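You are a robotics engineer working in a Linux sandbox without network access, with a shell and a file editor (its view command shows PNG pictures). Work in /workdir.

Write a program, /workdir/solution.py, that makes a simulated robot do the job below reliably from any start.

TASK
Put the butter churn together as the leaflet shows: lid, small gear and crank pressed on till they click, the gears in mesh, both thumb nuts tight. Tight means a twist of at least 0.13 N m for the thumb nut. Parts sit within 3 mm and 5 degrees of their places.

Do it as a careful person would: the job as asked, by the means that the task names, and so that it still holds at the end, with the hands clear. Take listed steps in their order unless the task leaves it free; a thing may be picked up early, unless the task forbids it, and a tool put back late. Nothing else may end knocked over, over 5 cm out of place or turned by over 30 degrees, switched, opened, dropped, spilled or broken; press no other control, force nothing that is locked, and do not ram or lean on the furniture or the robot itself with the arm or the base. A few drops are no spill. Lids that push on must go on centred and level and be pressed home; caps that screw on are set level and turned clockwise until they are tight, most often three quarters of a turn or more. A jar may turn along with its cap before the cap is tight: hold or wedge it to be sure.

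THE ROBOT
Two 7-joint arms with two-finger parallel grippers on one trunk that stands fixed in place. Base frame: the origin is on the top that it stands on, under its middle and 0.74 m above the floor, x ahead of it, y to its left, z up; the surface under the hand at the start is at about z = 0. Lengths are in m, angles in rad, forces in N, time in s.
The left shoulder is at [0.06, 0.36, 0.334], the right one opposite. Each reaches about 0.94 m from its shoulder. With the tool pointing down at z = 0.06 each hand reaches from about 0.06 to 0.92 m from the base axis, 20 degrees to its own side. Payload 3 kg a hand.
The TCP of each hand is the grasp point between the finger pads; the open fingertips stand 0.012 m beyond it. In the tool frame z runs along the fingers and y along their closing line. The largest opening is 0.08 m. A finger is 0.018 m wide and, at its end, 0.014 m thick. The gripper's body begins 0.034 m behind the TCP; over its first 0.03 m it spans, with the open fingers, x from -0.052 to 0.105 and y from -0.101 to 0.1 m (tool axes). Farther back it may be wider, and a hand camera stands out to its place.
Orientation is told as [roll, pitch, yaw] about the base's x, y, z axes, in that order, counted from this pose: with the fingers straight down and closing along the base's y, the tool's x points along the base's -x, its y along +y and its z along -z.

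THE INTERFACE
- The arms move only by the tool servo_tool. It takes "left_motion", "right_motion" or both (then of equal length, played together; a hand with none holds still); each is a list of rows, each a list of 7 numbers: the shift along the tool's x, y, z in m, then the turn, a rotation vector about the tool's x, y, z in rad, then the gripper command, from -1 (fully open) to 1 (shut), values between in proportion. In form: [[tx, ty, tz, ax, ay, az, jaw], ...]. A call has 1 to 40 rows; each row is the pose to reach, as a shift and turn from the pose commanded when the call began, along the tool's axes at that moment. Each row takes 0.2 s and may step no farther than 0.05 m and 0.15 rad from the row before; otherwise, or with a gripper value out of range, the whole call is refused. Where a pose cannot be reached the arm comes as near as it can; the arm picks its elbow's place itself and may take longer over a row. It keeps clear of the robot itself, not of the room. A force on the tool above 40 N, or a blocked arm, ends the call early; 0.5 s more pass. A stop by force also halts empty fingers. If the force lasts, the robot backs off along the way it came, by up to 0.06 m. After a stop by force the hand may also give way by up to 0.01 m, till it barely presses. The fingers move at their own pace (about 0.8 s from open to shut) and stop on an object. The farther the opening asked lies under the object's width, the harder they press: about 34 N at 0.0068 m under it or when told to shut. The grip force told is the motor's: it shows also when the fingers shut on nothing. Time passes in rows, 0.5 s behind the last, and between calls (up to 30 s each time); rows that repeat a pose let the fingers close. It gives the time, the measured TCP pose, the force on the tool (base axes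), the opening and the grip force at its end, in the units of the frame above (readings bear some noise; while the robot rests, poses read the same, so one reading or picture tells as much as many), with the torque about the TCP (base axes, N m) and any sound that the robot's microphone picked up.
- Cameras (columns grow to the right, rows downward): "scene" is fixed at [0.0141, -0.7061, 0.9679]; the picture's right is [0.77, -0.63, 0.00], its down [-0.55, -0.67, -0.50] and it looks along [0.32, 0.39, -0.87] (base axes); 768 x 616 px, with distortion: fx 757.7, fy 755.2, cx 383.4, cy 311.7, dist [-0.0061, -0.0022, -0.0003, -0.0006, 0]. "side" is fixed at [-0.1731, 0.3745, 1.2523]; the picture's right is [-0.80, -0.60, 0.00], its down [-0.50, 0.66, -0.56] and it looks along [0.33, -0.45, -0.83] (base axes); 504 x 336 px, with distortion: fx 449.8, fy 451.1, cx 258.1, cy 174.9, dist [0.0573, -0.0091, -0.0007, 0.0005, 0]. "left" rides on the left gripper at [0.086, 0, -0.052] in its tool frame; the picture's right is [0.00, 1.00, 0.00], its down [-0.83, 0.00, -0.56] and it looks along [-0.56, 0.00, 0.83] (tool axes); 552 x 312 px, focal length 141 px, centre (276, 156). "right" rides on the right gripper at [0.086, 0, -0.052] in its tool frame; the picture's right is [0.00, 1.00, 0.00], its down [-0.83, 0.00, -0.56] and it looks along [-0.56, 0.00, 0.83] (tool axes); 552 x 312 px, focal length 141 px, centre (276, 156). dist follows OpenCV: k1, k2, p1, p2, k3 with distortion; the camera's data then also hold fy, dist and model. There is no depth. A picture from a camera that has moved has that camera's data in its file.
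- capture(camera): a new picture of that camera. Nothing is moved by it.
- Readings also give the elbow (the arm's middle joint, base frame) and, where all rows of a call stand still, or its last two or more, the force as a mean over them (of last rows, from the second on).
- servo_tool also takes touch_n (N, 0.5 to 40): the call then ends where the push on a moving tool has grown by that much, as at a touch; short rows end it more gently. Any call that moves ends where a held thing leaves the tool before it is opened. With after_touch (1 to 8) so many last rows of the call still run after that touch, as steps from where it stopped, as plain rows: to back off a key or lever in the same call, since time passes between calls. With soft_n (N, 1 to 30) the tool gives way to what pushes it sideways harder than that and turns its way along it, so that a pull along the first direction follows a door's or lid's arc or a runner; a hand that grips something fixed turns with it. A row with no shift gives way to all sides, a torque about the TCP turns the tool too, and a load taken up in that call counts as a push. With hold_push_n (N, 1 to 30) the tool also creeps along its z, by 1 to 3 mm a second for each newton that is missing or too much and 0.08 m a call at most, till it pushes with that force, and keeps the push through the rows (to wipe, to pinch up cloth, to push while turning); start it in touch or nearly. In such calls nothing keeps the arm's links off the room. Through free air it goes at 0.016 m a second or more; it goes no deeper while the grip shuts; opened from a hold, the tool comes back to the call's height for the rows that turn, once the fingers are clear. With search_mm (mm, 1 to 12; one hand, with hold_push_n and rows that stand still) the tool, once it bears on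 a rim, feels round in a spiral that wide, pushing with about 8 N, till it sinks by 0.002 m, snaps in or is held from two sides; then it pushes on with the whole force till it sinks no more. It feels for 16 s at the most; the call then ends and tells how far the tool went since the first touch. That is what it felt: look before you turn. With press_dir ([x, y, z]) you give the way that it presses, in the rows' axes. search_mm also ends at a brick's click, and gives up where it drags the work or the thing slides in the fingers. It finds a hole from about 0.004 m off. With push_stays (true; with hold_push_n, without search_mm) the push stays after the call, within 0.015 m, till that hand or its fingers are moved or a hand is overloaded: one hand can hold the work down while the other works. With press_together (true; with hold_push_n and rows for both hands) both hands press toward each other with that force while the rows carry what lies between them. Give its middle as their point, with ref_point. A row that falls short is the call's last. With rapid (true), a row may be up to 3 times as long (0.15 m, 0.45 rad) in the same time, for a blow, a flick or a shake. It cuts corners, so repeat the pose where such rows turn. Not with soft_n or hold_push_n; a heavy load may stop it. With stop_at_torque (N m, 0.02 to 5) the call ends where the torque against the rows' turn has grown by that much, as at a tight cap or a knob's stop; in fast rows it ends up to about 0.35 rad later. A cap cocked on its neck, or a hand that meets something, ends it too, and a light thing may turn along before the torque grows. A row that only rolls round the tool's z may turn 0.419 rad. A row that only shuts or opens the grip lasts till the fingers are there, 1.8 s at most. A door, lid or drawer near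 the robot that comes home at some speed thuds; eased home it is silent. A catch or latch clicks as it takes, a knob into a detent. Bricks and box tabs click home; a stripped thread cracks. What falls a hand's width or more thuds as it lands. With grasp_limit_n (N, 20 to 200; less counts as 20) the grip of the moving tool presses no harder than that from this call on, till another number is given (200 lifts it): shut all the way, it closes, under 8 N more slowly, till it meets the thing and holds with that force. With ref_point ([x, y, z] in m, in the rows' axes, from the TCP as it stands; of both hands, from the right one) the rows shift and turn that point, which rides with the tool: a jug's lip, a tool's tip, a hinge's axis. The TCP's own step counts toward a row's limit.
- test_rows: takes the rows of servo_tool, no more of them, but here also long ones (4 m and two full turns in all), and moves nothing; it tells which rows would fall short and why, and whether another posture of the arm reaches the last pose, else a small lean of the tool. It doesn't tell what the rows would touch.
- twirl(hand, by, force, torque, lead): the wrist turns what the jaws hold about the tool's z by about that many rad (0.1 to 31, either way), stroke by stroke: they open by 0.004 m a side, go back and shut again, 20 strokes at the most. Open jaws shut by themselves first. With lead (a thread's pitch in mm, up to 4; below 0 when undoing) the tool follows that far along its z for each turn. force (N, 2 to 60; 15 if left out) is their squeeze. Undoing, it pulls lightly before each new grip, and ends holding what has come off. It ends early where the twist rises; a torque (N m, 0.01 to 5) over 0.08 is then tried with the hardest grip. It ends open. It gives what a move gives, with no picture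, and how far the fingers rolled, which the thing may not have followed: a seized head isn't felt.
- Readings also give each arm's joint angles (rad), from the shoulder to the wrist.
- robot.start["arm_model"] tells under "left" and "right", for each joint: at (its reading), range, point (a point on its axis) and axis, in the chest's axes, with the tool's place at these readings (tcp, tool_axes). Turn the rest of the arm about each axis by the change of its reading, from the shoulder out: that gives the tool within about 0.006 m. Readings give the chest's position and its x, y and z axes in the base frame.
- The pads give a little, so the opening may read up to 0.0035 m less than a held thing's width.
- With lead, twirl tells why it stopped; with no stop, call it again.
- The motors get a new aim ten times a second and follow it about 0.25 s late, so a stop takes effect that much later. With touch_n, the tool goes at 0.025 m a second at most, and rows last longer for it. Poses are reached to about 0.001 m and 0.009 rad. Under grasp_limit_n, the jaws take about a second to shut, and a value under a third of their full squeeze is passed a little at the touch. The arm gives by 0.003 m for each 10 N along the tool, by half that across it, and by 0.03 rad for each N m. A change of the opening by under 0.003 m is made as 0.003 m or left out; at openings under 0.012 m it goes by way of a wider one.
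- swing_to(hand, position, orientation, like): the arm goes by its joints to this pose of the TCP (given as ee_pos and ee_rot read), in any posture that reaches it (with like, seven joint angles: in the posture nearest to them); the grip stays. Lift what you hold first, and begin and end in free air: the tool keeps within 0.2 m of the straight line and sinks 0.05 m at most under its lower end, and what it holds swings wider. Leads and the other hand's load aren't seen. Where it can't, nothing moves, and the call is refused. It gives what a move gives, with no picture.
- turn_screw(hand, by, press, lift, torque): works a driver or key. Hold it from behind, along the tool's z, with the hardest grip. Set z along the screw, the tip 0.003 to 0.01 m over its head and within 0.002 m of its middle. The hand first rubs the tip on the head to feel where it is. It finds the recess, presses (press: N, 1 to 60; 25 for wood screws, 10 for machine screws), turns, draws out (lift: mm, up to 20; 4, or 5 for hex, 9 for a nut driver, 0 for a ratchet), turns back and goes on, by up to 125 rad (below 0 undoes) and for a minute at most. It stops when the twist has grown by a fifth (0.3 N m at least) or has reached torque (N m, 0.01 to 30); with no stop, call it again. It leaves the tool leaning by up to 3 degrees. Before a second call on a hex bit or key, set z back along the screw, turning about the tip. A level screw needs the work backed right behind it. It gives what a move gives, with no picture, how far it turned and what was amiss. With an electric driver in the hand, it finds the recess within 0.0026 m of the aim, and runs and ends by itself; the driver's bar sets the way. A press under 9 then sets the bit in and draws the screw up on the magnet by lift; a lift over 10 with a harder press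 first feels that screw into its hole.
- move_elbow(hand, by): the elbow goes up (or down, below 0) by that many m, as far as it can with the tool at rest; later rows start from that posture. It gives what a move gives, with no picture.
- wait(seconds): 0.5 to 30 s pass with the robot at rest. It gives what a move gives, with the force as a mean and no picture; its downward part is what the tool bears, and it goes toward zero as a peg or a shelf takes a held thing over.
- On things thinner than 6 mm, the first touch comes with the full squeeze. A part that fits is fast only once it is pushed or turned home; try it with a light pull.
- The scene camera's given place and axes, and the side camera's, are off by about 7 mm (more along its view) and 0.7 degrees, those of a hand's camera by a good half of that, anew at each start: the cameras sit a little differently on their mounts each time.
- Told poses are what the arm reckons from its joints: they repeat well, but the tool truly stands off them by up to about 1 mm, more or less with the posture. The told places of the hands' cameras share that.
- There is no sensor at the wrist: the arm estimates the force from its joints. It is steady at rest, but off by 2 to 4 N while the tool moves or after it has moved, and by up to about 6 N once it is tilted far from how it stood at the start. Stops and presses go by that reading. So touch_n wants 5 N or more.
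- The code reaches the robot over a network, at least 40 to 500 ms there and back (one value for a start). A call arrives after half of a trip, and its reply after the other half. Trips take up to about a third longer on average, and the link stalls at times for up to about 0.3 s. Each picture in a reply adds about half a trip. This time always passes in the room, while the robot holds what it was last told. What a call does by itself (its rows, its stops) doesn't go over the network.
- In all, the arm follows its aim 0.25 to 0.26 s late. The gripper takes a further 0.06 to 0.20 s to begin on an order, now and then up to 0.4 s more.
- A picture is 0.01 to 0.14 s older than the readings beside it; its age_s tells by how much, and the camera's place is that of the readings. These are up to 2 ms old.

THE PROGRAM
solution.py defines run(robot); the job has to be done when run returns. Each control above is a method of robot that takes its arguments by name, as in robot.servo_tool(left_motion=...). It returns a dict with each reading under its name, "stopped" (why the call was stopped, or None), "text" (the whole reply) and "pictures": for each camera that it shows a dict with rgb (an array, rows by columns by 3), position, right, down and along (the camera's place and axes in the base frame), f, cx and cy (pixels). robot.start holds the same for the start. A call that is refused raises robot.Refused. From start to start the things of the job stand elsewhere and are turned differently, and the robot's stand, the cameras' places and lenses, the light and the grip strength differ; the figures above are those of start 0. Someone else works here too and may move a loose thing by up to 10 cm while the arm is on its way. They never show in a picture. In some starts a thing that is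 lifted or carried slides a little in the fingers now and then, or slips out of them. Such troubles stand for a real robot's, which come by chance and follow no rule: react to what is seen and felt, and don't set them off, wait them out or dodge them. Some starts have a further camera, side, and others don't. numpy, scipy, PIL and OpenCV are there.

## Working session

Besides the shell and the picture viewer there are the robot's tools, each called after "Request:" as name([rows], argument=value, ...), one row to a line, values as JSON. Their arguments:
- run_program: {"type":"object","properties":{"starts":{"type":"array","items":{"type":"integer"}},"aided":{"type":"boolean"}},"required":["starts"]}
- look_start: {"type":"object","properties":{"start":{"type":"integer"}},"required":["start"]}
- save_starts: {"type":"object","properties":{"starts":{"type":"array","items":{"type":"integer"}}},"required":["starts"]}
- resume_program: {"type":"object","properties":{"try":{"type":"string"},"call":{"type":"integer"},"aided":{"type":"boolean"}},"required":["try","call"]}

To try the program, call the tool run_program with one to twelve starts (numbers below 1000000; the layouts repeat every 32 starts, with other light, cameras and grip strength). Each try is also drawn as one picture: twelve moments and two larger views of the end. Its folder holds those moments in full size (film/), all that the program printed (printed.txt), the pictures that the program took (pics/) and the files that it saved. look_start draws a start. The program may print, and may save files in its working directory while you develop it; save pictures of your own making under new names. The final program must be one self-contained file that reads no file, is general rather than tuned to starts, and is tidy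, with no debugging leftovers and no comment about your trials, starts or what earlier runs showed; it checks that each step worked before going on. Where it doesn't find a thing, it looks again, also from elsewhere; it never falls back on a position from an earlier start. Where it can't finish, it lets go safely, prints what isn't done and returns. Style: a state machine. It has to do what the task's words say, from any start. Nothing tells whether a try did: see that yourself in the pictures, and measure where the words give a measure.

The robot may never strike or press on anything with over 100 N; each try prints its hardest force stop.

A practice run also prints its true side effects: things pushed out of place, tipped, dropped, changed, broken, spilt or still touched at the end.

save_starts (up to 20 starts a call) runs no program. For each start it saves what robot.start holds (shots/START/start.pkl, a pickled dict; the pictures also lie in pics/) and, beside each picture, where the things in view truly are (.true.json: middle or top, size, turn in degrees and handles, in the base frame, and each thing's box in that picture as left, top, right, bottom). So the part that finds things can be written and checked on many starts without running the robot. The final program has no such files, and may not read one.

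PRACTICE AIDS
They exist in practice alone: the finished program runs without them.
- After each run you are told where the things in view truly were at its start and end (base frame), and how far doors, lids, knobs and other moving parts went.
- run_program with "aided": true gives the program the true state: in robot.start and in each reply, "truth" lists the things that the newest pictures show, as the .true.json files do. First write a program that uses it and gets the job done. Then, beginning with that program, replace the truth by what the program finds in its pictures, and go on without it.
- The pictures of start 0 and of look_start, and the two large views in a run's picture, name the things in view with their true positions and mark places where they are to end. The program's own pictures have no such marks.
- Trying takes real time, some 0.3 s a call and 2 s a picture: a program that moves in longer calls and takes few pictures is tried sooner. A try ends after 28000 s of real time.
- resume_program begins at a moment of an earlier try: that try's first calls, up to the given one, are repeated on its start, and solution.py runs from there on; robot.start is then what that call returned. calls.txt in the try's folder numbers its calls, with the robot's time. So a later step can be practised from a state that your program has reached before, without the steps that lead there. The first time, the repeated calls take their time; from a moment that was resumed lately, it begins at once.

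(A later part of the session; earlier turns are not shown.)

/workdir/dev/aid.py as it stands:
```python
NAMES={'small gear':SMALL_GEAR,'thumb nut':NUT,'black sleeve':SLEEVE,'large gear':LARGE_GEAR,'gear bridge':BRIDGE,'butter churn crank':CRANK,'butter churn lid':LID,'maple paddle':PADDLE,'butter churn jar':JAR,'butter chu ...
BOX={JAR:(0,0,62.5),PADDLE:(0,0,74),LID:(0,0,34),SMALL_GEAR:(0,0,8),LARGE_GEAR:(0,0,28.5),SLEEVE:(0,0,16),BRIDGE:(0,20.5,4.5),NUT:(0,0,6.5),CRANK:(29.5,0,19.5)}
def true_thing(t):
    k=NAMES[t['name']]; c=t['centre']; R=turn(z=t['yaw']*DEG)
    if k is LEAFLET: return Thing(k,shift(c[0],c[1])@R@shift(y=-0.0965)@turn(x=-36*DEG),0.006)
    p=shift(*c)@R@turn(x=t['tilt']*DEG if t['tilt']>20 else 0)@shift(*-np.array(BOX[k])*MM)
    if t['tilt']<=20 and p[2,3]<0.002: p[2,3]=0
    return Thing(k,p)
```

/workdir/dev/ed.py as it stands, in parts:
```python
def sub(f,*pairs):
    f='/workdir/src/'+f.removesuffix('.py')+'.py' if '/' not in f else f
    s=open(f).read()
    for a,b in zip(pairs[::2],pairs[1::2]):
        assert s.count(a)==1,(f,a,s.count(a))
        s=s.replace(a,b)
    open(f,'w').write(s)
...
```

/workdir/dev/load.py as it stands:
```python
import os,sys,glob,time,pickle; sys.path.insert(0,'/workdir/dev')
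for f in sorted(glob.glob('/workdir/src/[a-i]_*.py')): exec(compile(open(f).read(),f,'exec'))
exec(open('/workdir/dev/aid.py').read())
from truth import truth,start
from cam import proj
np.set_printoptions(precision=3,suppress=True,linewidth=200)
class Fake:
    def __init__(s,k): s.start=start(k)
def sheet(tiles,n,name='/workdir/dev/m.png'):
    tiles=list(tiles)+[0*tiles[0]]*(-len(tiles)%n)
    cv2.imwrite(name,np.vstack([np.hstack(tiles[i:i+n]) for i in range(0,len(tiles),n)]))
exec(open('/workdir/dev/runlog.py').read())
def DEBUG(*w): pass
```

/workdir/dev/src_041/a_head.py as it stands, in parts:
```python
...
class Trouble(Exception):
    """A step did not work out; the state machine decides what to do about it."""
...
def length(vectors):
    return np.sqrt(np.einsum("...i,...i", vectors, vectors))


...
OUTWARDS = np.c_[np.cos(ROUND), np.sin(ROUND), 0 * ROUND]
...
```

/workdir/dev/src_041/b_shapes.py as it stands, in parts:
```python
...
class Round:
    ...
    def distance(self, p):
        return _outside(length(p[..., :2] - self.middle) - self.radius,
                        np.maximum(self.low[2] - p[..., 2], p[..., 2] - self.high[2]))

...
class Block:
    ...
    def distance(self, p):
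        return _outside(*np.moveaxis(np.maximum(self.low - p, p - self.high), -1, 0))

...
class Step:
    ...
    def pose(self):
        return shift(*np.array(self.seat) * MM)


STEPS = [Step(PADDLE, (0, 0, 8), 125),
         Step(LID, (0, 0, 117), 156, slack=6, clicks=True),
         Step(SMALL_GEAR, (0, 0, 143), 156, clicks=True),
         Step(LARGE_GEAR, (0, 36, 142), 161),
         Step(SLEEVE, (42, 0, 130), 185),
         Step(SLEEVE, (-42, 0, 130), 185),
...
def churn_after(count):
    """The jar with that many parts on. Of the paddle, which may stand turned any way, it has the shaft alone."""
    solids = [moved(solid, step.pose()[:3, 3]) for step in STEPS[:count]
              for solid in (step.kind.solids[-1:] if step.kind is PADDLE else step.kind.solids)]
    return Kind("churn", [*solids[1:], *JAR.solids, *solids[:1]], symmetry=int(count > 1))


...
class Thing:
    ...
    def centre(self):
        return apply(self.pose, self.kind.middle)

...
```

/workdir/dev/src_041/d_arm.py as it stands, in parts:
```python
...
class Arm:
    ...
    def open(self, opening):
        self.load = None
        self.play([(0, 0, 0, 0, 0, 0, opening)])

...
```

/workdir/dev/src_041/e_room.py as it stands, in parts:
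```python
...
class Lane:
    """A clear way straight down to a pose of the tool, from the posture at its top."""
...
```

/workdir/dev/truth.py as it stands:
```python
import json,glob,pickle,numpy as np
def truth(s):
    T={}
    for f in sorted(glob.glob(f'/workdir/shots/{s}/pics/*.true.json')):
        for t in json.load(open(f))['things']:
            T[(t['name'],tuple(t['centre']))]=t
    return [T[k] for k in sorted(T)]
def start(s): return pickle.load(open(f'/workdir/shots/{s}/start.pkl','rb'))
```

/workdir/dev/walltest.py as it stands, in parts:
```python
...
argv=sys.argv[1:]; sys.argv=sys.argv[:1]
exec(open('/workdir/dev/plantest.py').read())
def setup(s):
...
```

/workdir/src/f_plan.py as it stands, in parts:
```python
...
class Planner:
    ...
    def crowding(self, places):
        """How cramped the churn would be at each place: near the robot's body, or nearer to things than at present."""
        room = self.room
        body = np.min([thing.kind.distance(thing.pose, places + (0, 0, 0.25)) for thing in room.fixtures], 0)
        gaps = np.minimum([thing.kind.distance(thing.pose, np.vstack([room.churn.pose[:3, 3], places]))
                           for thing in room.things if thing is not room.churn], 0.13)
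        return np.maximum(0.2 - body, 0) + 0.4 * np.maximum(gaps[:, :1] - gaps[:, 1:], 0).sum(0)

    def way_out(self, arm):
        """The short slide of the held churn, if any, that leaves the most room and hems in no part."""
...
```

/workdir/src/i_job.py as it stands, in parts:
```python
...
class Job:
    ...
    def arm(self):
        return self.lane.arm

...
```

```bash
cd /workdir; cat src/d_arm.py src/e_room.py; cat dev/plantest.py dev/pt.sh
```

```text
# ---------------------------------------------------------------- moving one arm

class Arm:
    """One arm's readings and its plain motions. An opening of zero tells the fingers to shut."""

    GIVE = 0.3 * MM

    def __init__(self, robot, name):
        self.robot, self.name = robot, name
        self.chain = Chain(robot.start["arm_model"][name], np.array(robot.start["chest position"]))
        self.opening = 0.08
        self.load = self.hold = self.grip = None
        self.mount = np.eye(4)
        self.sounds, self.trail = "", []
        self.note(robot.start)
        self.parked = self.posture

    def note(self, reply):
        self.pose = shift(*reply[f"{self.name}_ee_pos"])
        self.pose[:3, :3] = Rotation.from_euler("xyz", reply[f"{self.name}_ee_rot"]).as_matrix() @ DOWN[:3, :3]
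        self.posture = np.array(reply[f"{self.name}_joint angles"])
        self.gap = reply[f"{self.name}_finger_gap"]
        self.push = reply[f"{self.name}_wrist_force"][2]
        self.twist = reply[f"{self.name}_moment"][2]
        self.sounds += " ".join(line for line in reply["text"].splitlines() if "heard" in line)

    def carried(self):
        """Spheres that fill the hand and its load, in the tool's frame."""
        if self.load is None:
            return hand_spheres(self.gap)
        spheres = self.load.kind.spheres()
        return np.vstack([hand_spheres(self.gap), np.c_[apply(self.hold, spheres[:, :3]), spheres[:, 3]]])

    def body(self, posture, opening):
        centres, radii = self.chain.spheres(posture, hand_spheres(opening))
        return Thing(Shape(Balls(np.c_[centres[0], radii])), np.eye(4), 0.024)

    def holds(self):
        return self.load is not None and abs(self.gap - self.grip.width * MM) < 3 * MM

    def check(self, reply, may_stop=False):
        """Takes the readings, and tells whether the call ended early."""
        self.note(reply)
        if self.load is not None and not self.holds():
            raise Trouble(f"the {self.load.kind.name} is no longer held as it was taken")
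        if reply["stopped"] and not may_stop:
            raise Trouble(reply["stopped"])
        return bool(reply["stopped"])

    def play(self, rows, **options):
        """Rows of a shift, a turn and, if it is to change, the opening."""
        motion = []
        for row in rows:
            self.opening = row[6] if len(row) > 6 else self.opening
            motion.append([float(value) for value in (*row[:6], np.clip(1 - self.opening / 0.04, -1, 1))])
        return self.check(self.robot.servo_tool(**{f"{self.name}_motion": motion}, **options), bool(options))

    def rows_to(self, target, pace=0.045):
        step = inverse(self.pose) @ target
        row = np.r_[step[:3, 3], rotvec(step)]
        count = min(int(max(length(row[:3]) / pace, length(row[3:]) / 0.14)) + 1, 39)
        return [row * (k + 1) / count for k in range(count)]

    def miss(self, target):
        step = inverse(self.pose) @ target
        return max(length(step[:3, 3]), 0.06 * length(rotvec(step)))

    def move(self, target):
        self.play(self.rows_to(target))
        if self.miss(target) > 0.015:
            raise Trouble(f"the {self.name} arm fell short")

    def settle(self, target):
        """Moves till the hand stands still at the very pose."""
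        for _ in range(3):
            rows = self.rows_to(target, 0.03)
            self.play(rows + rows[-1:])
            if self.miss(target) < 0.9 * MM:
                return
        if self.miss(target) > 2 * MM:
            raise Trouble(f"the {self.name} arm fell short")

    def probe(self, target, force, pace):
        """Moves gently, and tells whether it touched something on the way."""
        return self.play(self.rows_to(target, pace), touch_n=force)

    def descend(self, target):
        """Goes down among the things, slowly enough to stop at a touch."""
        if self.probe(target, 12, 0.02) or self.miss(target) > 0.015:
            raise Trouble(f"the {self.name} hand did not get down")

    def roll(self, angle):
        self.play([(0, 0, 0, 0, 0, each) for each in np.linspace(0, angle, int(abs(angle) / 0.41) + 2)[1:]])

    def relax(self):
        """Takes back the push that a pressing call leaves."""
        if self.push > 4:
            self.play([np.r_[-self.GIVE * self.push * -self.pose[2, :3], 0, 0, 0]])

    def open(self, opening):
        self.load = None
        self.play([(0, 0, 0, 0, 0, 0, opening)])

    def shut(self):
        self.play([(0, 0, 0, 0, 0, 0, 0.0)])

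    def swing(self, posture):
        """Goes by the joints, in stretches short enough to keep to the straight way between postures."""
        count = int(np.abs(posture - self.posture)[:6].max() / 1.2) + 1
        for goal in np.linspace(self.posture, posture, count + 1)[1:]:
            pose = self.chain.tool(goal)[0]
            angles = Rotation.from_matrix((pose @ DOWN)[:3, :3]).as_euler("xyz")
            try:
                self.check(self.robot.swing_to(hand=self.name, position=pose[:3, 3].tolist(),
                                               orientation=angles.tolist(), like=goal.tolist()))
            except self.robot.Refused:
                self.follow(self.chain.tool(np.linspace(self.posture, goal, 4)[1:]))

    def follow(self, poses):
        for pose in poses:
            self.move(pose)


# ---------------------------------------------------------------- the room, and ways through it

@dataclass
class Lane:
    """A clear way straight down to a pose of the tool, from the posture at its top."""
    arm: Arm
    pose: np.ndarray
    top: np.ndarray
    posture: np.ndarray
    cost: float = 0.0
    index: int = 0
    sweep: float = 0.0


class Room:
    """What stands where. Till that is known, the arms keep above a floor as high as the tallest thing."""

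    TRAVEL_MARGIN = 0.012
    FLOOR_MARGIN = 0.008

    def __init__(self, arms):
        self.arms = arms
        self.mast = Thing(MAST, np.eye(4))
        self.fixtures = [self.mast] + [Thing(PEDESTAL, arm.chain.foot, 0.027) for arm in arms]
        self.table = self.churn = None
        self.things = []
        self.floor = LEAFLET_HEIGHT
        self.leeway = 0.0
        self.barred = []

    def other(self, arm):
        return self.arms[1 - self.arms.index(arm)]

    def walls(self):
        """Planes behind the table and beside it, each as its normal and its distance."""
        depth, width = self.table.kind.bounds.high[:2]
        ahead, left, middle = self.table.pose[:3, [0, 1, 3]].T
        gaps = (ahead, depth + 0.02), (left, width + 0.15), (-left, width + 0.15)
        return [(normal, normal @ middle + gap) for normal, gap in gaps]

    def headroom(self, centres, radii):
        """How much room each of a hand's spheres leaves above the table."""
        margins = self.FLOOR_MARGIN * (np.arange(len(radii)) >= FINGER_SPHERES) - self.leeway * (radii > 0.015)
        return centres[:, 2] - radii - margins

    def clearance(self, arm, postures, opening=None, alone=False):
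        """How much room each posture leaves beyond all margins.

        With an opening, that is for the empty hand and the other arm parked; without, for both arms as they are now.
        An arm that is alone need not mind the other.
        """
        other = self.other(arm)
        body = other.body(other.parked, 0.08) if opening else other.body(other.posture, other.gap)
        centres, radii = arm.chain.spheres(postures, hand_spheres(opening) if opening else arm.carried())
        links = len(arm.chain.link_spheres)
        room = centres[..., 2] - self.floor - self.FLOOR_MARGIN
        room[:, links:links + FINGER_SPHERES] += self.FLOOR_MARGIN
        room[:, :Chain.NEAR_SPHERES] = np.inf
        for normal, offset in self.walls():
            room = np.minimum(room, offset - centres @ normal)
        for thing in self.things + self.fixtures + [body] * (not alone):
            part = np.s_[:, Chain.NEAR_SPHERES if thing.pose is arm.chain.foot else 0:]
            distances = thing.kind.distance(thing.pose, centres[part], radii[part[1]] + thing.margin + 0.03)
            room[part] = np.minimum(room[part], distances - thing.margin)
        room[:, :Chain.SHOULDER_SPHERES] += self.TRAVEL_MARGIN
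        return (room - radii + self.leeway * (radii > 0.015)).min(1)

    def lanes(self, arm, poses, opening, need, height, swivel=0.0):
        """The lanes to those poses that are clear for the needed rise; they go up to the height if they can."""
        poses = np.array(poses)
        postures = arm.chain.guess(poses, swivel)
        tops, room, slack = poses.copy(), np.full(len(poses), 0.015), np.full(len(poses), 0.5)
        usable, rising = np.ones(len(poses), bool), np.arange(len(poses))
        most = max(need, height - poses[0, 2, 3])
        for rise in np.unique(np.r_[np.arange(0, need, 0.022), np.arange(need, most - 0.02, 0.04), need, most]):
            if not len(rising):
                break
            targets = shift(z=rise) @ poses[rising]
            found, good = arm.chain.solve(targets, postures[rising])
            good &= arm.chain.slack(found) > 0.07
            left = np.full(len(rising), -1.0)
            if good.any():
                left[good] = self.clearance(arm, found[good], opening)
            good &= left > 0
            usable[rising[~good]] &= rise > need
            rising = rising[good]
            postures[rising], tops[rising] = found[good], targets[good]
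            room[rising] = np.minimum(room[rising], left[good] + (0.004 if rise == 0 else 0))
            slack[rising] = np.minimum(slack[rising], arm.chain.slack(found[good]))
        costs = (0.15 * np.abs(postures - arm.posture).max(1) - 100 * room - 2 * slack + abs(swivel)
                 + 8 * np.maximum(height - tops[:, 2, 3], 0))
        usable &= self.setbacks(arm, postures) < 2
        return [Lane(arm, poses[k], tops[k], postures[k], costs[k], k) for k in np.flatnonzero(usable)]

    def setbacks(self, arm, postures):
        """How often things have gone wrong in such postures; it counts double if the hand was rolled alike, too."""
        alike = [np.abs(postures - lane.posture) < 0.2 for lane in self.barred if lane.arm is arm]
        return sum(joints[:, :6].all(1) * (1 + joints[:, 6]) for joints in alike)

    def park(self, arm, busy):
        """Chooses a high posture that keeps the arm away from the middle, and from the other at a busy place."""
        column = np.vstack([beads((0, 0, -0.07), (0, 0, -0.07), 0.1, 1), hand_spheres(0.08)[-4:]])
        other = self.other(arm).chain
        poses = np.array([pointing(*busy[:2], z, 0.0) for z in (0.1, 0.2, 0.3)])
        working, good = other.solve(poses, other.guess(poses, 0.0))
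        postures = arm.chain.all_round((0.3, 0.42, 0.54), (0.45, 0.62), ROUND[[0, 6]])
        below = arm.chain.tool(postures)[:, :3, 3] * (1, 1, 0)
        postures = postures[self.table.kind.distance(self.table.pose, below) < 0.4]
        centres, radii = arm.chain.spheres(postures, column)
        crowding = sum(np.exp(-length(centres - (x, 0.0, 0.5)) / 0.15).sum(1) for x in (0.0, 0.35))
        crowding += 0.1 * np.abs(postures[:, 0])
        for posture in working[good]:
            others, sizes = other.spheres(posture, column)
            gaps = length(centres[:, :, None] - others) - radii[:, None] - sizes
            crowding += np.exp(-gaps / 0.03).sum((1, 2))
        x, y = (self.table.pose - arm.chain.foot)[:2, 3]
        for posture in postures[crowding.argsort()]:
            way = np.linspace(np.r_[arm.chain.sense * np.arctan2(y, x), posture[1:]], posture, 30)
            if (self.clearance(arm, posture, 0.08)[0] > self.TRAVEL_MARGIN
                    and self.clearance(arm, way, 0.08, alone=True).min() > self.TRAVEL_MARGIN):
                arm.parked = posture
                return

    def swing(self, arm, goal):
        if np.abs(goal - arm.posture).max() > 0.3 or arm.miss(arm.chain.tool(goal)[0]) > 0.01:
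            for posture in Route(self, arm, goal).postures():
                arm.trail.append(arm.posture)
                arm.swing(posture)

    def travel(self, arm, goal):
        """Parks the other arm and takes this one to a posture."""
        other = self.other(arm)
        try:
            self.swing(other, other.parked)
        except Blocked:
            self.swing(arm, arm.parked)
            self.swing(other, other.parked)
        self.swing(arm, goal)


class Route:
    """A clear way by the joints from where an arm is to a goal. Near an end, as much room as that end has will do."""

    LEVERS = np.array([0.7, 0.7, 0.4, 0.5, 0.25, 0.3, 0.13])
    random = np.random.default_rng(0)

    def __init__(self, room, arm, goal):
        self.room, self.arm = room, arm
        self.ends = np.array([arm.posture, goal])
        self.room_at_ends = room.clearance(arm, self.ends)

    def span(self, start, goal):
        """About how far the arm sweeps between postures."""
        return np.abs(goal - start) @ self.LEVERS

    def free(self, postures):
        wanted = (self.room_at_ends + 0.05 * self.span(postures[:, None], self.ends)).min(1) - 0.003
        return self.room.clearance(self.arm, postures) > np.minimum(wanted, Room.TRAVEL_MARGIN)

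    def towards(self, start, goal):
        """The goal itself if the straight way there is free, else the last free posture on it."""
        postures = np.linspace(start, goal, int(self.span(start, goal) / 0.035) + 3)
        for k in range(0, len(postures) - 1, 16):
            free = self.free(postures[k + 1:k + 17])
            if not free.all():
                return postures[k + free.argmin()]
        return goal

    def clear(self, start, goal):
        return self.towards(start, goal) is goal

    def waypoints(self):
        """Free postures to go by, high up all round the shoulder or near the ends; least detour first."""
        chain = self.arm.chain
        high = chain.all_round((0.33, 0.48, 0.62), (0.34, 0.48), [0.0])
        scatter = self.random.normal(size=(300, 7)) * np.linspace(0.1, 0.6, 300)[:, None]
        found = np.vstack([np.vstack([np.c_[high[:, :6], np.full(len(high), end[6])], end + scatter])
                           for end in self.ends])
        found = found[(chain.slack(found) > 0.05) & (chain.tool(found)[:, 2, 2] < -0.5) & self.free(found)]
        return found[np.argsort((self.span(found[:, None], self.ends) ** 2).sum(1))]

    def grow(self, waypoints):
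        """Trees of ways grow from both ends, first back along the arm's trail and then at random, till they meet."""
        chain, trees = self.arm.chain, [[[end]] for end in self.ends]
        for posture in self.arm.trail[:-9:-1]:
            way = trees[0][-1]
            trees[0].append(way + [self.towards(way[-1], posture)])
        for k in range(2400):
            order = trees[::(-1) ** k]
            seeds, spread = ([way[-1] for way in order[0]], 0.4) if k % 4 < 2 else ([*self.ends, *waypoints], 0.2)
            aim = seeds[self.random.integers(len(seeds))] + spread * self.random.normal(size=7)
            aim = np.clip(aim, chain.low + 0.05, chain.high - 0.05)
            for tree in order:
                way = tree[self.span(np.array([way[-1] for way in tree]), aim).argmin()]
                reached = self.towards(way[-1], aim)
                if reached is not aim and self.span(way[-1], reached) < 0.03:
                    break
                tree.append(way + [reached])
                if reached is aim and tree is order[1]:
                    return trees[0][-1] + trees[1][-1][-2::-1]
                aim = reached
        raise Blocked(f"no clear way for the {self.arm.name} arm")

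    def shorten(self, way):
        """What is needed of a way, without its first posture."""
        far = next(k for k in range(len(way) - 1, 0, -1) if k == 1 or self.clear(way[0], way[k]))
        return [way[far]] + (self.shorten(way[far:]) if far < len(way) - 1 else [])

    def postures(self):
        """The way straight there, by one waypoint, or else by as many as it takes."""
        start, goal = self.ends
        if self.clear(start, goal):
            return [goal]
        waypoints = self.waypoints()
        for via in waypoints[:150]:
            if self.clear(start, via) and self.clear(via, goal):
                return [via, goal]
        return self.shorten(self.grow(waypoints))
import os,sys,glob,time,pickle; sys.path.insert(0,'/workdir/dev')
for f in ['a_head','b_shapes','c_kin','d_arm','e_room','f_plan']: exec(compile(open(f'/workdir/src/{f}.py').read(),f,'exec'))
exec(open('/workdir/dev/aid.py').read())
from truth import truth,start
Room.route=lambda s,a,q: Route(s,a,q).postures()
class Fake:
    def __init__(s,k): s.start=start(k)
loose=lambda room,kind:[t for t in room.things if t.kind is kind]
def table_of(s):
    lf=[t for t in truth(s) if 'leaflet' in t['name']][0]
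    return pickle.load(open('/workdir/dev/tables.pkl','rb'))[s]
def go(room,arm,q,state):
    other=room.arms[1-room.arms.index(arm)]
    n=0
    if np.abs(other.posture-other.parked).max()>1e-6:
        try: n+=len(room.route(other,other.parked))
        except Trouble:
            print('nopark',other.name,why(room,other,other.posture,other.gap),other.posture.round(2),other.parked.round(2),arm.posture.round(2),arm.parked.round(2),room.clearance(other,np.array([other.posture,other.parked])))
            room.route(arm,arm.parked); arm.posture=arm.parked; room.route(other,other.parked); print('then ok')
        other.trail.append(other.posture); other.posture=other.parked
    try: r=room.route(arm,q)
    except Trouble:
        if os.environ.get('DUMP'): pickle.dump((room,arm,q),open(f'/tmp/nr/{s}_{time.time():.2f}.pkl','wb'))
        print('noroute',arm.name,why(room,arm,arm.posture,arm.gap),why(room,arm,q,arm.gap),arm.posture.round(2),q.round(2)); raise
    arm.trail+=[arm.posture]+r[:-1]; arm.posture=q; return len(r)
def why(room,arm,q,opening):
    c,r=arm.chain.spheres(q,hand_spheres(opening)); c=c[0]; other=room.arms[1-room.arms.index(arm)]; out=[]
    for k,(n,o) in enumerate(room.walls()): d=o-c@n-r; out.append((d.min(),f'wall{k}',d.argmin()))
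    d=c[:,2]-r; out.append((d.min(),'floor',d.argmin()))
    for th,name in [(t,t.kind.name) for t in room.things]+list(zip(room.fixtures,('mast','pedL','pedR')))+[(other.body(other.parked,0.08),'other')]:
        d=th.kind.distance(th.pose,c)-r-th.margin
        if th.pose is arm.chain.foot: d[:15]=9
        out.append((d.min(),name,d.argmin()))
    return [(round(a*1e3,1),b,int(c)) for a,b,c in sorted(out)[:3]]
def diagnose(room,kind):
  for th in loose(room,kind):
    th.margin=0.0005
    for arm in room.arms:
      for grip in kind.grips:
        R=[]
        for yaw in grasp_yaws(th,grip):
            for lean in np.arange(-30,61,15)*DEG:
                T=grasp_pose(th,grip,yaw,lean)[None]; q,ok=arm.chain.solve(T,arm.chain.guess(T,0))
                if ok[0]: w=why(room,arm,q,grip.width*MM+SPARE); R.append((min(w[0][0],1),round(yaw/DEG),round(lean/DEG),round(float(arm.chain.slack(q)[0]),2),w))
        R.sort(key=lambda r:-r[0]+abs(r[2])*1e-3); print(kind.name,th.pose[:3,3].round(3),arm.name,len(R))
        for r in R[:3]: print('   ',str(r[1:]).replace('np.float64',''))
def diagfit(room,P,step):
    th=Thing(step.kind,np.eye(4)); print('churn',room.churn.pose[:3,3].round(3))
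    for arm in room.arms:
      for grip in step.kind.grips:
        if not grip.fits: continue
        R=[]
        for yaw in grasp_yaws(th,grip)[::12 if grip.across is None else 1]:
          for seat,_ in P.seats(step):
            for sw in (0,0.5,-0.5):
              W=[]
              for rise in (0,(step.entry-step.seat[2])*MM+LOOK_RISE):
                T=(shift(z=rise)@seat@grasp_pose(th,grip,yaw,0))[None]; q,ok=arm.chain.solve(T,arm.chain.guess(T,sw))
                W.append((why(room,arm,q,grip.width*MM+SPARE)[0] if ok[0] else (-999,'ik',0),round(float(arm.chain.slack(q)[0]),2)))
              R.append((min(W[0][0][0],W[1][0][0]),round(heading(T[0]@DOWN)/DEG),sw,W))
        R.sort(key=lambda r:-r[0]); print('fit',arm.name)
        for r in R[:4]: print('   ',str(r[1:]).replace('np.float64',''))
def disturb(room,step,rng):
    global out
    if rng.random()>0.5 and step.kind is not CRANK: return
    th=loose(room,step.kind)[0]
    for _ in range(50):
        a=rng.uniform(0,7); rest=th.kind.rests[rng.integers(len(th.kind.rests))]
        pose=shift(*th.centre[:2]+rng.uniform(0,0.1)*np.array([np.cos(a),np.sin(a)]))@turn(z=rng.uniform(0,7))@shift(*-apply(rest,th.kind.middle)[:2])@rest
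        pts=apply(pose,th.kind.corners)
        if all(o.kind.distance(o.pose,pts).min()>0.02 for o in room.things+room.fixtures if o is not th) and (np.abs(apply(inverse(room.table.pose),pts))[:,:2]<room.table.kind.bounds.high[:2]-0.03).all():
            th.pose=pose; out+=f'*{tilt(pose)/DEG:.0f}'; return
for s in map(int,sys.argv[1:]):
    t0=time.time(); rb=Fake(s); arms=[Arm(rb,n) for n in ('left','right')]; room=Room(arms); P=Planner(room)
    (cx,cy,yaw,hx,hy)=table_of(s)
    room.table=Thing(Shape(Block((-hx/MM,hx/MM),(-hy/MM,hy/MM),(-30,0))),shift(cx,cy)@turn(z=yaw))
    room.floor=0
    room.things=[true_thing(t) for t in truth(s)]
    for a in arms[::-1]:
        T=a.pose.copy(); T[2,3]=max(T[2,3],0.36); a.parked=a.posture=a.chain.solve(T[None],a.posture)[0][0]
    jar=loose(room,JAR)[0]
    for a in arms[::-1]:
        room.park(a,jar.pose[:3,3])
        try: room.route(a,a.parked)
        except Trouble: print(s,'no parking',a.name,why(room,a,a.posture,0.08),a.parked)
        if os.environ.get('WHY'): print(a.name,'parks',a.parked.round(2))
        a.posture=a.parked
    room.churn=jar; jar.margin=0.002
    out=f'{s}: park {[a.chain.tool(a.parked)[0,:3,3].round(2).tolist() for a in arms]} '
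    try:
        for step in STEPS:
            if os.environ.get('RND'): disturb(room,step,np.random.default_rng([s,int(os.environ['RND']),[x is step for x in STEPS].index(True)]))
            if os.environ.get('FLIP') and step.kind is BRIDGE: b=loose(room,BRIDGE)[0]; b.pose=about(b.centre,turn(*np.pi*b.pose[:3,1]))@b.pose
            for k in range(int(os.environ.get("K",6))):
                t1=time.time(); pick=P.choose(step,loose(room,step.kind)) or P.tug(loose(room,step.kind)); arm=pick.lane.arm; th=pick.thing
                arm.gap=pick.opening if isinstance(pick,Tug) else pick.grip.opening
                try: n1=go(room,arm,pick.lane.posture,0)
                except Trouble: room.barred.append(pick.lane); out+='X '; continue
                if isinstance(pick,Tug):
                    g=np.random.default_rng([s,k]); mv=pick.exit.pose@inverse(pick.pinch); th.pose=mv@th.turned(g.uniform(-1,1)*0.5,pick.pinch[:3,3]); out+=f'TUG{pick.opening*1e3:.0f}{arm.name[0]}{np.degrees(np.arctan2(pick.pinch[2,0],-pick.pinch[2,2])):.0f}{(mv[:2,3]*1e3).round()}!{room.leeway*1e3:.0f}/{time.time()-t1:.0f}s '; out+=f"top{pick.lane.top[2,3]:.2f},{pick.exit.top[2,3]:.2f} "; arm.posture=pick.exit.posture; continue
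                direct=pick.direct
                room.things.remove(th); arm.load=th; arm.hold=pick.hold; arm.grip=pick.grip
                if not direct:
                    g=np.random.default_rng([s,k]); arm.hold=shift(z=PAD_MIDDLE)@shift(*g.normal(size=3)*(1,0.2,0.7)*MM)@turn(*g.normal(size=3)*(0.5,2,1)*DEG)@shift(z=-PAD_MIDDLE)@arm.hold
                lane=P.fitting(arm,step,pick.grip,arm.hold) if direct else P.way_on(step,arm); n2=go(room,arm,lane.posture,0); th.pose=lane.pose@arm.hold
                if direct:
                    if step.kind is LID: 
                        jar.pose=shift(*jar.pose[:3,3])@turn(z=heading(th.pose)); arm.pose=lane.pose; q=arm.posture; arm.posture=arm.chain.solve(lane.pose[None],q)[0][0]; lw=room.leeway; t1=time.time(); sl=P.way_out(arm); out+=f'[{time.time()-t1:.0f}s,d{min(length((jar.pose-a.chain.foot)[:2,3]) for a in arms):.2f}]'; arm.posture=q; room.leeway=lw
                        if sl is not None: jar.pose=sl@jar.pose; out+=f'SLIDE{(sl[:2,3]*1e3).round()} '
                    jar.kind=churn_after([x is step for x in STEPS].index(True)+1)
                else: tl=tilt(th.pose); th.pose=th.kind.settle(th.pose)[0]; room.things.append(th)
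                arm.load=None; ln=lambda T:f'{np.degrees(np.arctan2(T[2,0],-T[2,2])):.0f}'
                out+=f"{step.kind.name[:3]}{arm.name[0].upper()}"+('' if direct else f"~({ln(pick.lane.pose)},{ln(lane.pose)}:{tl/DEG:.0f})")+(f'[{lane.sweep:.1f}]' if lane.sweep else '')+(f'<{n1},{n2}>' if n1+n2>3 else '')+(f'!{room.leeway*1e3:.0f}' if room.leeway else '')+' '
                if direct: break
            else: out+='LOOP '; break
    except Trouble as e:
        out+=f'FAIL {e} {[t.centre.round(3) for t in loose(room,step.kind)]}'
        if os.environ.get('WHY'): diagnose(room,step.kind) if os.environ['WHY']=='1' else diagfit(room,P,step)
    print(out,f'{time.time()-t0:.0f}s',flush=True)
export OMP_NUM_THREADS=1; cd /workdir
python dev/plantest.py $(seq 0 15) > /tmp/a.txt 2>&1 & python dev/plantest.py $(seq 16 31) > /tmp/b.txt 2>&1; wait; cat /tmp/a.txt /tmp/b.txt | sed 's/park.*\]\] //; s/np.float64//g'
```

```bash
cd /workdir; export OMP_NUM_THREADS=1; cat > /tmp/t60.py <<'EOF'
import re
src=open('/workdir/dev/plantest.py').read()
src=src.replace("t1=time.time(); sl=P.way_out(arm);","t1=time.time(); probe_out(P,arm); sl=P.way_out(arm);")
src=src.replace("for s in map(int,sys.argv[1:]):","""def probe_out(self,arm):
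    churn=self.room.churn; kind,pose=churn.kind,churn.pose
    here = Lane(arm, arm.pose, arm.pose, arm.posture)
    churn.kind, self.room.leeway = churn_after(len(STEPS) - 1), 0.0
    slides = self.slides(churn, here, arm.grip.opening, arm.pose, OUTWARDS, (0.018, 0.028, 0.038, 0.048))
    steps = np.vstack([np.zeros(3), slides[:, :3, 3]])
    c=self.crowding(pose[:3, 3] + steps) + 0.25 * length(steps)
    print('jar',pose[:3,3].round(3),[(t.kind.name,t.centre.round(3)[:2].tolist(),round(float(t.kind.distance(t.pose,pose[None,:3,3])[0]),3)) for t in self.room.things if t is not churn and length((t.centre-churn.centre)[:2])<0.25])
    print('fix',[round(float(t.kind.distance(t.pose,pose[None,:3,3]+(0,0,.25))[0]),3) for t in self.room.fixtures], len(steps))
    for k in np.argsort(c)[:8]: print((steps[k,:2]*1e3).round(),round(c[k]*1e3,1))
    print('dirs',sorted({round(np.degrees(np.arctan2(s[1],s[0]))) for s in steps[1:]}))
    churn.kind,churn.pose=kind,pose
    raise Trouble('x')
for s in map(int,sys.argv[1:]):""")
exec(src)
EOF
timeout 500 python /tmp/t60.py 29 1 6 15 25 26 2>&1 | sed 's/np.float64//g' | cut -c1-420
```

```text
jar [ 0.244 -0.298  0.   ] [('sleeve', [0.117, -0.088], 0.238), ('bridge', [0.43, -0.33], 0.129), ('large gear', [0.213, -0.146], 0.131), ('thumb nut', [0.363, -0.259], 0.113)]
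fix [0.349, 0.62, 0.132] 63
[0. 0.] 67.8
[17.  5.] 68.4
[27.  7.] 68.6
[37. 10.] 68.8
[42. 24.] 68.8
[46. 12.] 68.9
[18.  0.] 69.2
[16.  9.] 69.2
dirs [-90, -75, -60, -45, -30, -15, 0, 15, 30, 45, 60, 75, 90, 105, 120, 135, 150, 165]
29: park [[0.35, 0.28, 0.62], [0.32, -0.21, 0.62]] padL<2,2> FAIL x [] 3s
jar [ 0.179 -0.23   0.   ] [('bridge', [0.375, -0.295], 0.147), ('large gear', [0.216, 0.001], 0.209), ('small gear', [0.286, -0.094], 0.16), ('thumb nut', [0.225, -0.405], 0.169)]
fix [0.267, 0.54, 0.114] 56
[34. 34.] 56.9
[24. 42.] 57.6
[12. 46.] 59.2
[42. 24.] 59.4
[27. 27.] 60.4
[19. 33.] 61.0
[33. 19.] 61.3
[ 0. 48.] 61.7
dirs [-30, -15, 0, 15, 30, 45, 60, 75, 90, 105, 120, 135, 150, 165, 180]
1: park [[0.35, 0.28, 0.62], [0.32, -0.21, 0.62]] padR~(-0,-2:1) padL FAIL x [] 3s
jar [ 0.178 -0.098  0.   ] [('bridge', [0.195, -0.265], 0.123)]
fix [0.188, 0.411, 0.225] 97
[17. -5.] 5.4
[18.  0.] 6.2
[16. -9.] 6.9
[28.  0.] 7.0
[27.  7.] 7.0
[27. -7.] 7.3
[17.  5.] 8.2
[ 13. -13.] 8.6
dirs [-165, -150, -135, -120, -105, -90, -75, -60, -45, -30, -15, 0, 15, 30, 45, 60, 75, 90, 105, 120, 135, 150, 165, 180]
6: park [[0.58, 0.5, 0.62], [0.33, -0.83, 0.62]] padL FAIL x [] 2s
jar [0.183 0.018 0.   ] [('large gear', [0.342, 0.076], 0.145), ('small gear', [0.228, 0.215], 0.189)]
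fix [0.177, 0.301, 0.336] 97
[ 34. -34.] 12.0
[ 33. -19.] 12.8
[ 27. -27.] 14.4
[ 24. -14.] 14.5
[27. -7.] 14.7
[ 37. -10.] 15.4
[28.  0.] 15.6
[17. -5.] 16.0
dirs [-165, -150, -135, -120, -105, -90, -75, -60, -45, -30, -15, 0, 15, 30, 45, 60, 75, 90, 105, 120, 135, 150, 165, 180]
15: park [[0.58, 0.5, 0.62], [0.33, -0.83, 0.62]] padR FAIL x [] 2s
jar [ 0.16  -0.172  0.   ] [('bridge', [0.316, -0.32], 0.167), ('large gear', [0.271, 0.049], 0.223)]
fix [0.218, 0.479, 0.151] 97
[24. 42.] 13.2
[34. 34.] 14.9
[12. 46.] 15.4
[42. 24.] 19.2
[19. 33.] 20.7
[10. 37.] 21.5
[27. 27.] 22.1
[ 0. 48.] 22.3
dirs [-165, -150, -135, -120, -105, -90, -75, -60, -45, -30, -15, 0, 15, 30, 45, 60, 75, 90, 105, 120, 135, 150, 165, 180]
25: park [[0.58, 0.5, 0.62], [-0.21, -0.83, 0.62]] padL lidR~(-0,-0:1) FAIL x [] 3s
jar [ 0.161 -0.215  0.   ] [('sleeve', [0.064, -0.109], 0.136), ('small gear', [0.282, 0.001], 0.235), ('thumb nut', [0.294, -0.319], 0.157)]
fix [0.249, 0.522, 0.115] 60
[24. 42.] 49.4
[34. 34.] 49.6
[42. 24.] 52.6
[12. 46.] 56.5
[19. 33.] 56.9
[27. 27.] 57.0
[46. 12.] 58.1
[33. 19.] 59.5
dirs [-165, -150, -45, -30, -15, 0, 15, 30, 45, 60, 75, 90, 105, 120, 135, 150, 165, 180]
26: park [[0.42, 0.15, 0.62], [0.27, -0.15, 0.62]] padL<2,2> lidR~(-0,-3:1) FAIL x [] 6s
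```

```bash
cd /workdir; ls runs | tail -30; ls runs/042* | head -30
```

```text
037_start237
037_start250
037_start252
037_start253
038_start236
039_start300
039_start301
039_start302
039_start303
039_start304
039_start305
040_start322
040_start324
040_start327
040_start329
040_start330
040_start332
041_start306
041_start307
041_start308
041_start309
041_start310
041_start311
042_start312
042_start313
042_start314
042_start315
042_start316
042_start317
043_start317
runs/042_start312:
calls.txt
film
film.png
pics
printed.txt
solution.py

runs/042_start313:
calls.txt
film
film.png
pics
printed.txt
solution.py

runs/042_start314:
calls.txt
film
film.png
pics
printed.txt
solution.py

runs/042_start315:
calls.txt
film
film.png
pics
printed.txt
```

```bash
cd /workdir; export OMP_NUM_THREADS=1; python - <<'EOF'
exec(open('/workdir/dev/ed.py').read())
sub('f_plan','''        gaps = np.minimum([thing.kind.distance(thing.pose, np.vstack([room.churn.pose[:3, 3], places]))
                           for thing in room.things if thing is not room.churn], 0.13)
        return np.maximum(0.2 - body, 0) + 0.4 * np.maximum(gaps[:, :1] - gaps[:, 1:], 0).sum(0)
''','''        gaps = np.array([thing.kind.distance(thing.pose, np.vstack([room.churn.pose[:3, 3], places]))
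                         for thing in room.things if thing is not room.churn])
        lacks = np.maximum(0.13 - gaps, 0) ** 2
        return np.maximum(0.2 - body, 0) ** 2 + np.maximum(lacks[:, 1:] - lacks[:, :1], 0).sum(0) / 2
''','0.25 * length(steps)','0.03 * length(steps)')
EOF
grep -n "0.03 \* length(steps)" src/f_plan.py; timeout 570 bash dev/pt.sh
```

```text
257:        for step in steps[np.argsort(self.crowding(pose[:3, 3] + steps) + 0.03 * length(steps))]:
0: padL [0s,d0.20]SLIDE[42. 24.] lidL smaR~(-0,1:0) smaL larR~(-0,1:0) larL sleL sleL briR~(15,16:0) briL thuR~(-0,1:0) thuL[3.9] thuR~(-0,1:0) thuL[3.9] craR~(45,-35:0) craL  16s
nopark right [((153.5), 'churn', 0), ((193.9), 'floor', 0), ((204.1), 'mast', 17)] [ 0.52 -0.66  0.    1.93  0.    1.87  0.  ] [-1.57  0.07  0.    1.22  0.    1.85 -1.57] [ 1.37  0.32  0.    2.01 -0.    0.82 -0.28] [ 0.26 -0.66  0.    1.93 -0.    1.87 -0.  ] [0.0186439  0.01789374]
then ok
1: padR~(-0,-2:1) padL [1s,d0.18]SLIDE[34. 34.] lidL smaL larL sleR~(-15,-17:1)<2,2> sleL sleL~(45,43:0)<4,4> sleL briL~(7,6:1) briL thuR~(-0,-2:1) thuL[2.1] thuR~(45,43:0) thuL[4.2] craL~(45,-35:3) craL  46s
2: padL [0s,d0.36]lidL smaL larL sleL sleL briL~(-8,-11:1) briL thuR[5.2] thuR[5.2] craL~(45,-37:3)<3,3> craL  12s
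3: padL [0s,d0.34]lidL smaR larL sleL sleR~(-8,-7:0) sleR briL thuL[5.0] thuL~(30,31:0) thuL[5.2] craR~(-8,57:18) craR  10s
4: padL [0s,d0.43]lidR smaR larL sleL sleL briR thuR[5.2] thuR~(-8,-4:0) thuR[5.0] craR~(45,-33:0) craR  5s
5: padL [0s,d0.46]lidL smaR larR sleR sleL~(7,5:0) sleL briL~(15,13:0) briL thuL[5.0] thuL~(30,28:0) thuL[5.0] craL~(-23,56:0) craL  13s
6: padL [0s,d0.29]lidL smaL larL sleL sleR~(7,5:0) sleR briL<2,2>!6 thuR~(22,20:0) thuL[5.2] thuL~(37,35:1) thuL[5.0] craR~(45,-36:3) craR  11s
7: padL<2,2> [0s,d0.21]SLIDE[33. 19.] lidL smaL<2,2> larL~(-15,-14:0)<2,2> larL sleL sleL briR~(15,16:1) briL thuR~(7,8:1) thuL[5.0] thuR~(22,23:1) thuL[5.0] craR~(45,-35:0) craL  21s
8: padL [0s,d0.41]lidL smaR larL sleL sleL briL~(30,35:0) briL thuR[5.0] thuR~(-23,-18:0) thuR[5.0] craR~(45,-31:0) craR  9s
9: padL [1s,d0.41]lidR smaL larL sleL sleL briR~(-15,-17:0) briR thuR[5.2] thuR~(52,48:3) thuL[5.0] craR~(-0,59:20) craR  13s
10: padL lidR~(-0,0:0) [0s,d0.28]lidL smaL larL sleL sleL briL~(7,8:0) briL thuR~(-0,0:0) thuL[3.9] thuR~(-8,-7:0) thuL[3.9] craR~(45,-36:0) craL  13s
11: padL lidR~(-0,1:0) [0s,d0.29]lidL smaL~(7,8:0) smaL larL sleL sleL briL~(15,16:0) briL thuR~(-0,1:0) thuL[3.9] thuR~(-15,-14:0) thuL[3.9] craR~(45,-35:0) craR  13s
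12: padL [20s,d0.49]SLIDE[-14.  24.] lidL smaL~(37,34:0) smaL larR sleR sleR~(15,12:0) sleR briL thuL[5.2] thuL~(22,19:0) thuL[5.0] TUG78l30[122. -78.]!0/12s top0.25,0.25 craL~(-23,57:0) craL  44s
13: padL lidR~(-0,-3:0) [1s,d0.27]lidL smaL larR~(7,5:0) larR sleL~(22,20:0) sleL sleL~(-30,-33:0) sleL briR thuR~(-0,-3:0) thuL[5.0] thuR~(45,42:0) thuL[3.9] craR~(45,-36:3) craR  21s
14: padL [0s,d0.41]lidR smaR~(45,46:0) smaR larR sleL sleL briL~(45,46:0) briL thuR[3.9] thuR~(-15,-14:2) thuR[5.0] craR~(45,-35:2) craR  8s
15: padR [0s,d0.36]lidR smaR larR sleL sleR briL<2,2> thuR[5.2] thuL~(45,44:0)<2,2> thuL[5.2] craR~(30,30:80) craR~(-0,58:23) craR  9s
16: padL [0s,d0.35]lidR smaL larL sleL sleL briL thuR[5.2] thuR~(30,26:0) thuL[5.0] craR~(-15,57:5)<2,2> craR  9s
17: padL [1s,d0.32]lidR smaL larL sleL sleL briR~(45,46:3) briL thuR~(-23,-19:1) thuR[5.2] thuR~(30,34:1) thuL[3.9] craR~(45,-32:1) craR  10s
18: padL lidR~(-0,-4:1) [0s,d0.26]lidL smaL~(7,3:0) smaL larL sleL sleR~(-23,-27:1) sleL briL~(-8,-12:1) briL thuR~(-0,-4:1) thuL[4.2] thuR~(-0,-4:1) thuL[3.9] craR~(45,-38:3) craL  20s
19: padR [0s,d0.49]lidL smaR larR~(-15,-16:0) larR sleL~(22,21:1) sleL sleR~(-15,-16:0) sleR briL thuL~(15,14:1) thuL[5.0] thuL~(-15,-16:0) thuL[5.0] craR~(-23,57:1) craR  16s
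20: padR [1s,d0.35]lidR smaL~(7,7:0) smaL larL sleR sleL~(-8,-8:0) sleL briL thuL[5.0] thuR[5.0] craR~(-30,50:0) craR  14s
21: padR~(-0,0:1) padL [0s,d0.25]lidL smaL larR~(-8,-7:1) larL sleL<2,2> sleL~(45,45:0) sleL briL~(15,15:1) briL thuR~(-0,0:1) thuL[4.2] thuL~(30,30:0) thuL[4.2] craR~(-0,59:23) craL  19s
22: padL~(37,35:1) padL [0s,d0.41]lidR smaR larL sleL sleR~(-8,-10:0) sleR briR thuR[5.2] thuR[5.0] craR~(-23,56:2) craR  9s
23: padL [1s,d0.41]lidR smaR larR sleL sleR briL thuL~(15,14:2) thuL[5.2] thuL~(-15,-16:1)<2,2> thuL[5.0] craR~(45,-37:0) craR  8s
24: padL [0s,d0.35]lidR smaR~(-8,-7:0) smaR larR sleL sleL briL~(-15,-14:0) briL thuL[3.9] thuR[5.5] craR~(-15,57:10) craR  7s
25: padL lidR~(-0,-0:1) [0s,d0.21]SLIDE[19. 33.] lidL smaL larL sleL sleL briL<2,2> thuR~(30,30:1) thuL[4.5] thuR~(37,37:0) thuL[4.7] craR~(45,-36:1) craR  8s
nopark right [((100.4), 'other', 74), ((151.4), 'churn', 0), ((153.2), 'mast', 18)] [ 0.79 -0.66  0.    1.93 -0.    1.87 -1.57] [-1.83  0.07  0.    1.22 -0.    1.85 -0.  ] [ 1.4   0.27  0.    2.08  0.    0.79 -3.06] [ 0.52 -0.33  0.    1.67  0.    1.8   1.57] [0.01929216 0.02222096]
then ok
26: padL<2,2> lidR~(-0,-3:1) [0s,d0.18]SLIDE[24. 42.] lidL<2,2> smaL larR~(30,27:0) larL sleR~(-0,-3:1) sleL sleL~(15,12:1)<2,2> sleL briL thuR~(-0,-3:1) thuL[4.2] thuL~(22,20:1) thuL[4.5] craR~(45,-36:3) craL  38s
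27: padL lidR~(-0,-2:1) [0s,d0.26]lidL smaL larL sleL sleL briR~(22,21:1) briL thuL~(22,21:1) thuL[5.0] thuR~(22,21:1) thuL[5.0] craR~(45,-38:0) craL  11s
28: padL~(15,14:0) padL [10s,d0.40]SLIDE[24. 14.] lidL smaR larR sleL sleL~(22,22:0) sleL briL thuL~(-23,-23:1) thuL[5.0] thuL~(37,37:0)<2,2> thuL[5.2] craR~(45,-37:1) craR  22s
29: padL<2,2> [1s,d0.19]SLIDE[20. 20.] lidL smaL larL sleL~(7,7:0) sleL sleR~(-15,-15:0)<2,2> sleL briL~(-15,-15:0) briL thuR~(-0,-0:0) thuL[3.9] thuL~(-23,-23:0) thuL[5.0] craR~(45,-36:0) craL  20s
nopark right [((163.0), 'other', 80), ((165.8), 'churn', 0), ((194.1), 'floor', 0)] [ 0.52 -0.66  0.    1.93 -0.    1.87  0.  ] [-1.83  0.07  0.    1.23 -0.    1.85 -1.57] [ 0.86  0.43  0.5   1.69 -0.23  1.08  1.03] [ 0.52 -0.33  0.    1.67  0.    1.8   1.57] [ 0.03095764 -0.00591777]
then ok
30: padL [0s,d0.20]SLIDE[42. 24.] lidL smaL larL sleL sleL briR~(-0,1:0) briL thuR~(-0,1:0) thuL[5.0] thuR~(-0,1:0) thuL[5.0] craR~(37,-38:5) craR  36s
31: padL [0s,d0.28]lidL smaL larL sleL sleL briL~(-23,-24:1) briL thuR~(-0,-2:0) thuL[4.2] thuR~(-0,-2:0) thuL[4.2] craR~(45,-35:3) craL  12s
```

```bash
cd /workdir; export OMP_NUM_THREADS=1; bash dev/mk.sh; cat dev/mk.sh dev/final.sh; (timeout 550 python -u dev/sim.py 29 2>&1 | tail -15)
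```

```text
cd /workdir; cat src/[a-i]_*.py dev/logger.py > solution.py; python -m pyflakes solution.py 2>/dev/null || python -c "import ast;ast.parse(open('solution.py').read())"
cd /workdir; cat src/[a-i]_*.py | grep -v DEBUG > ${1:-solution.py}; python -c "import ast;ast.parse(open('${1:-solution.py}').read())"
29: check: the lid does not show in its place
regrip: the lid does not show in its place
 [HIT jar -4 c146] [HIT lid -3 c159] [HIT large gear -3 c171] [HIT paddle -5 c185]plan: no arm can get at the lid
plan: no arm can get at the lid
plan: no arm can get at the lid
plan: no arm can get at the lid
```

```bash
cd /workdir; wc -l dev/sim.py; grep -n -i "jar\|lid" dev/sim.py | head -30
```

```text
94 dev/sim.py
9:        s.seat={n:inverse(a.pose)@View(s.start['pictures'][n],Room(list(s.A.values())),a).told for n,a in s.A.items()}; s.held={n:None for n in s.A}; s.on=[]; s.prog={}; s.jar=[t for t in s.T if t.kind is JAR][0]; s.heard=''; s.tw=0; s.warned=set()
30:            if ev[0]=='slide': s.held[hand]=(h[0],shift(ev[1],0,ev[2])@h[1],h[2]); s.put(hand,a.posture)
33:        p=th.pose[:3,3]; d=length(p[:2]-s.jar.pose[:2,3])
35:        st=STEPS[len([t for t in s.on if t is not th])]; lid=[t for t in s.T if t.kind is LID][0]; base=shift(*s.jar.pose[:3,3])@turn(z=heading(lid.pose))
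77:            for j,so in enumerate(th.kind.solids):
```

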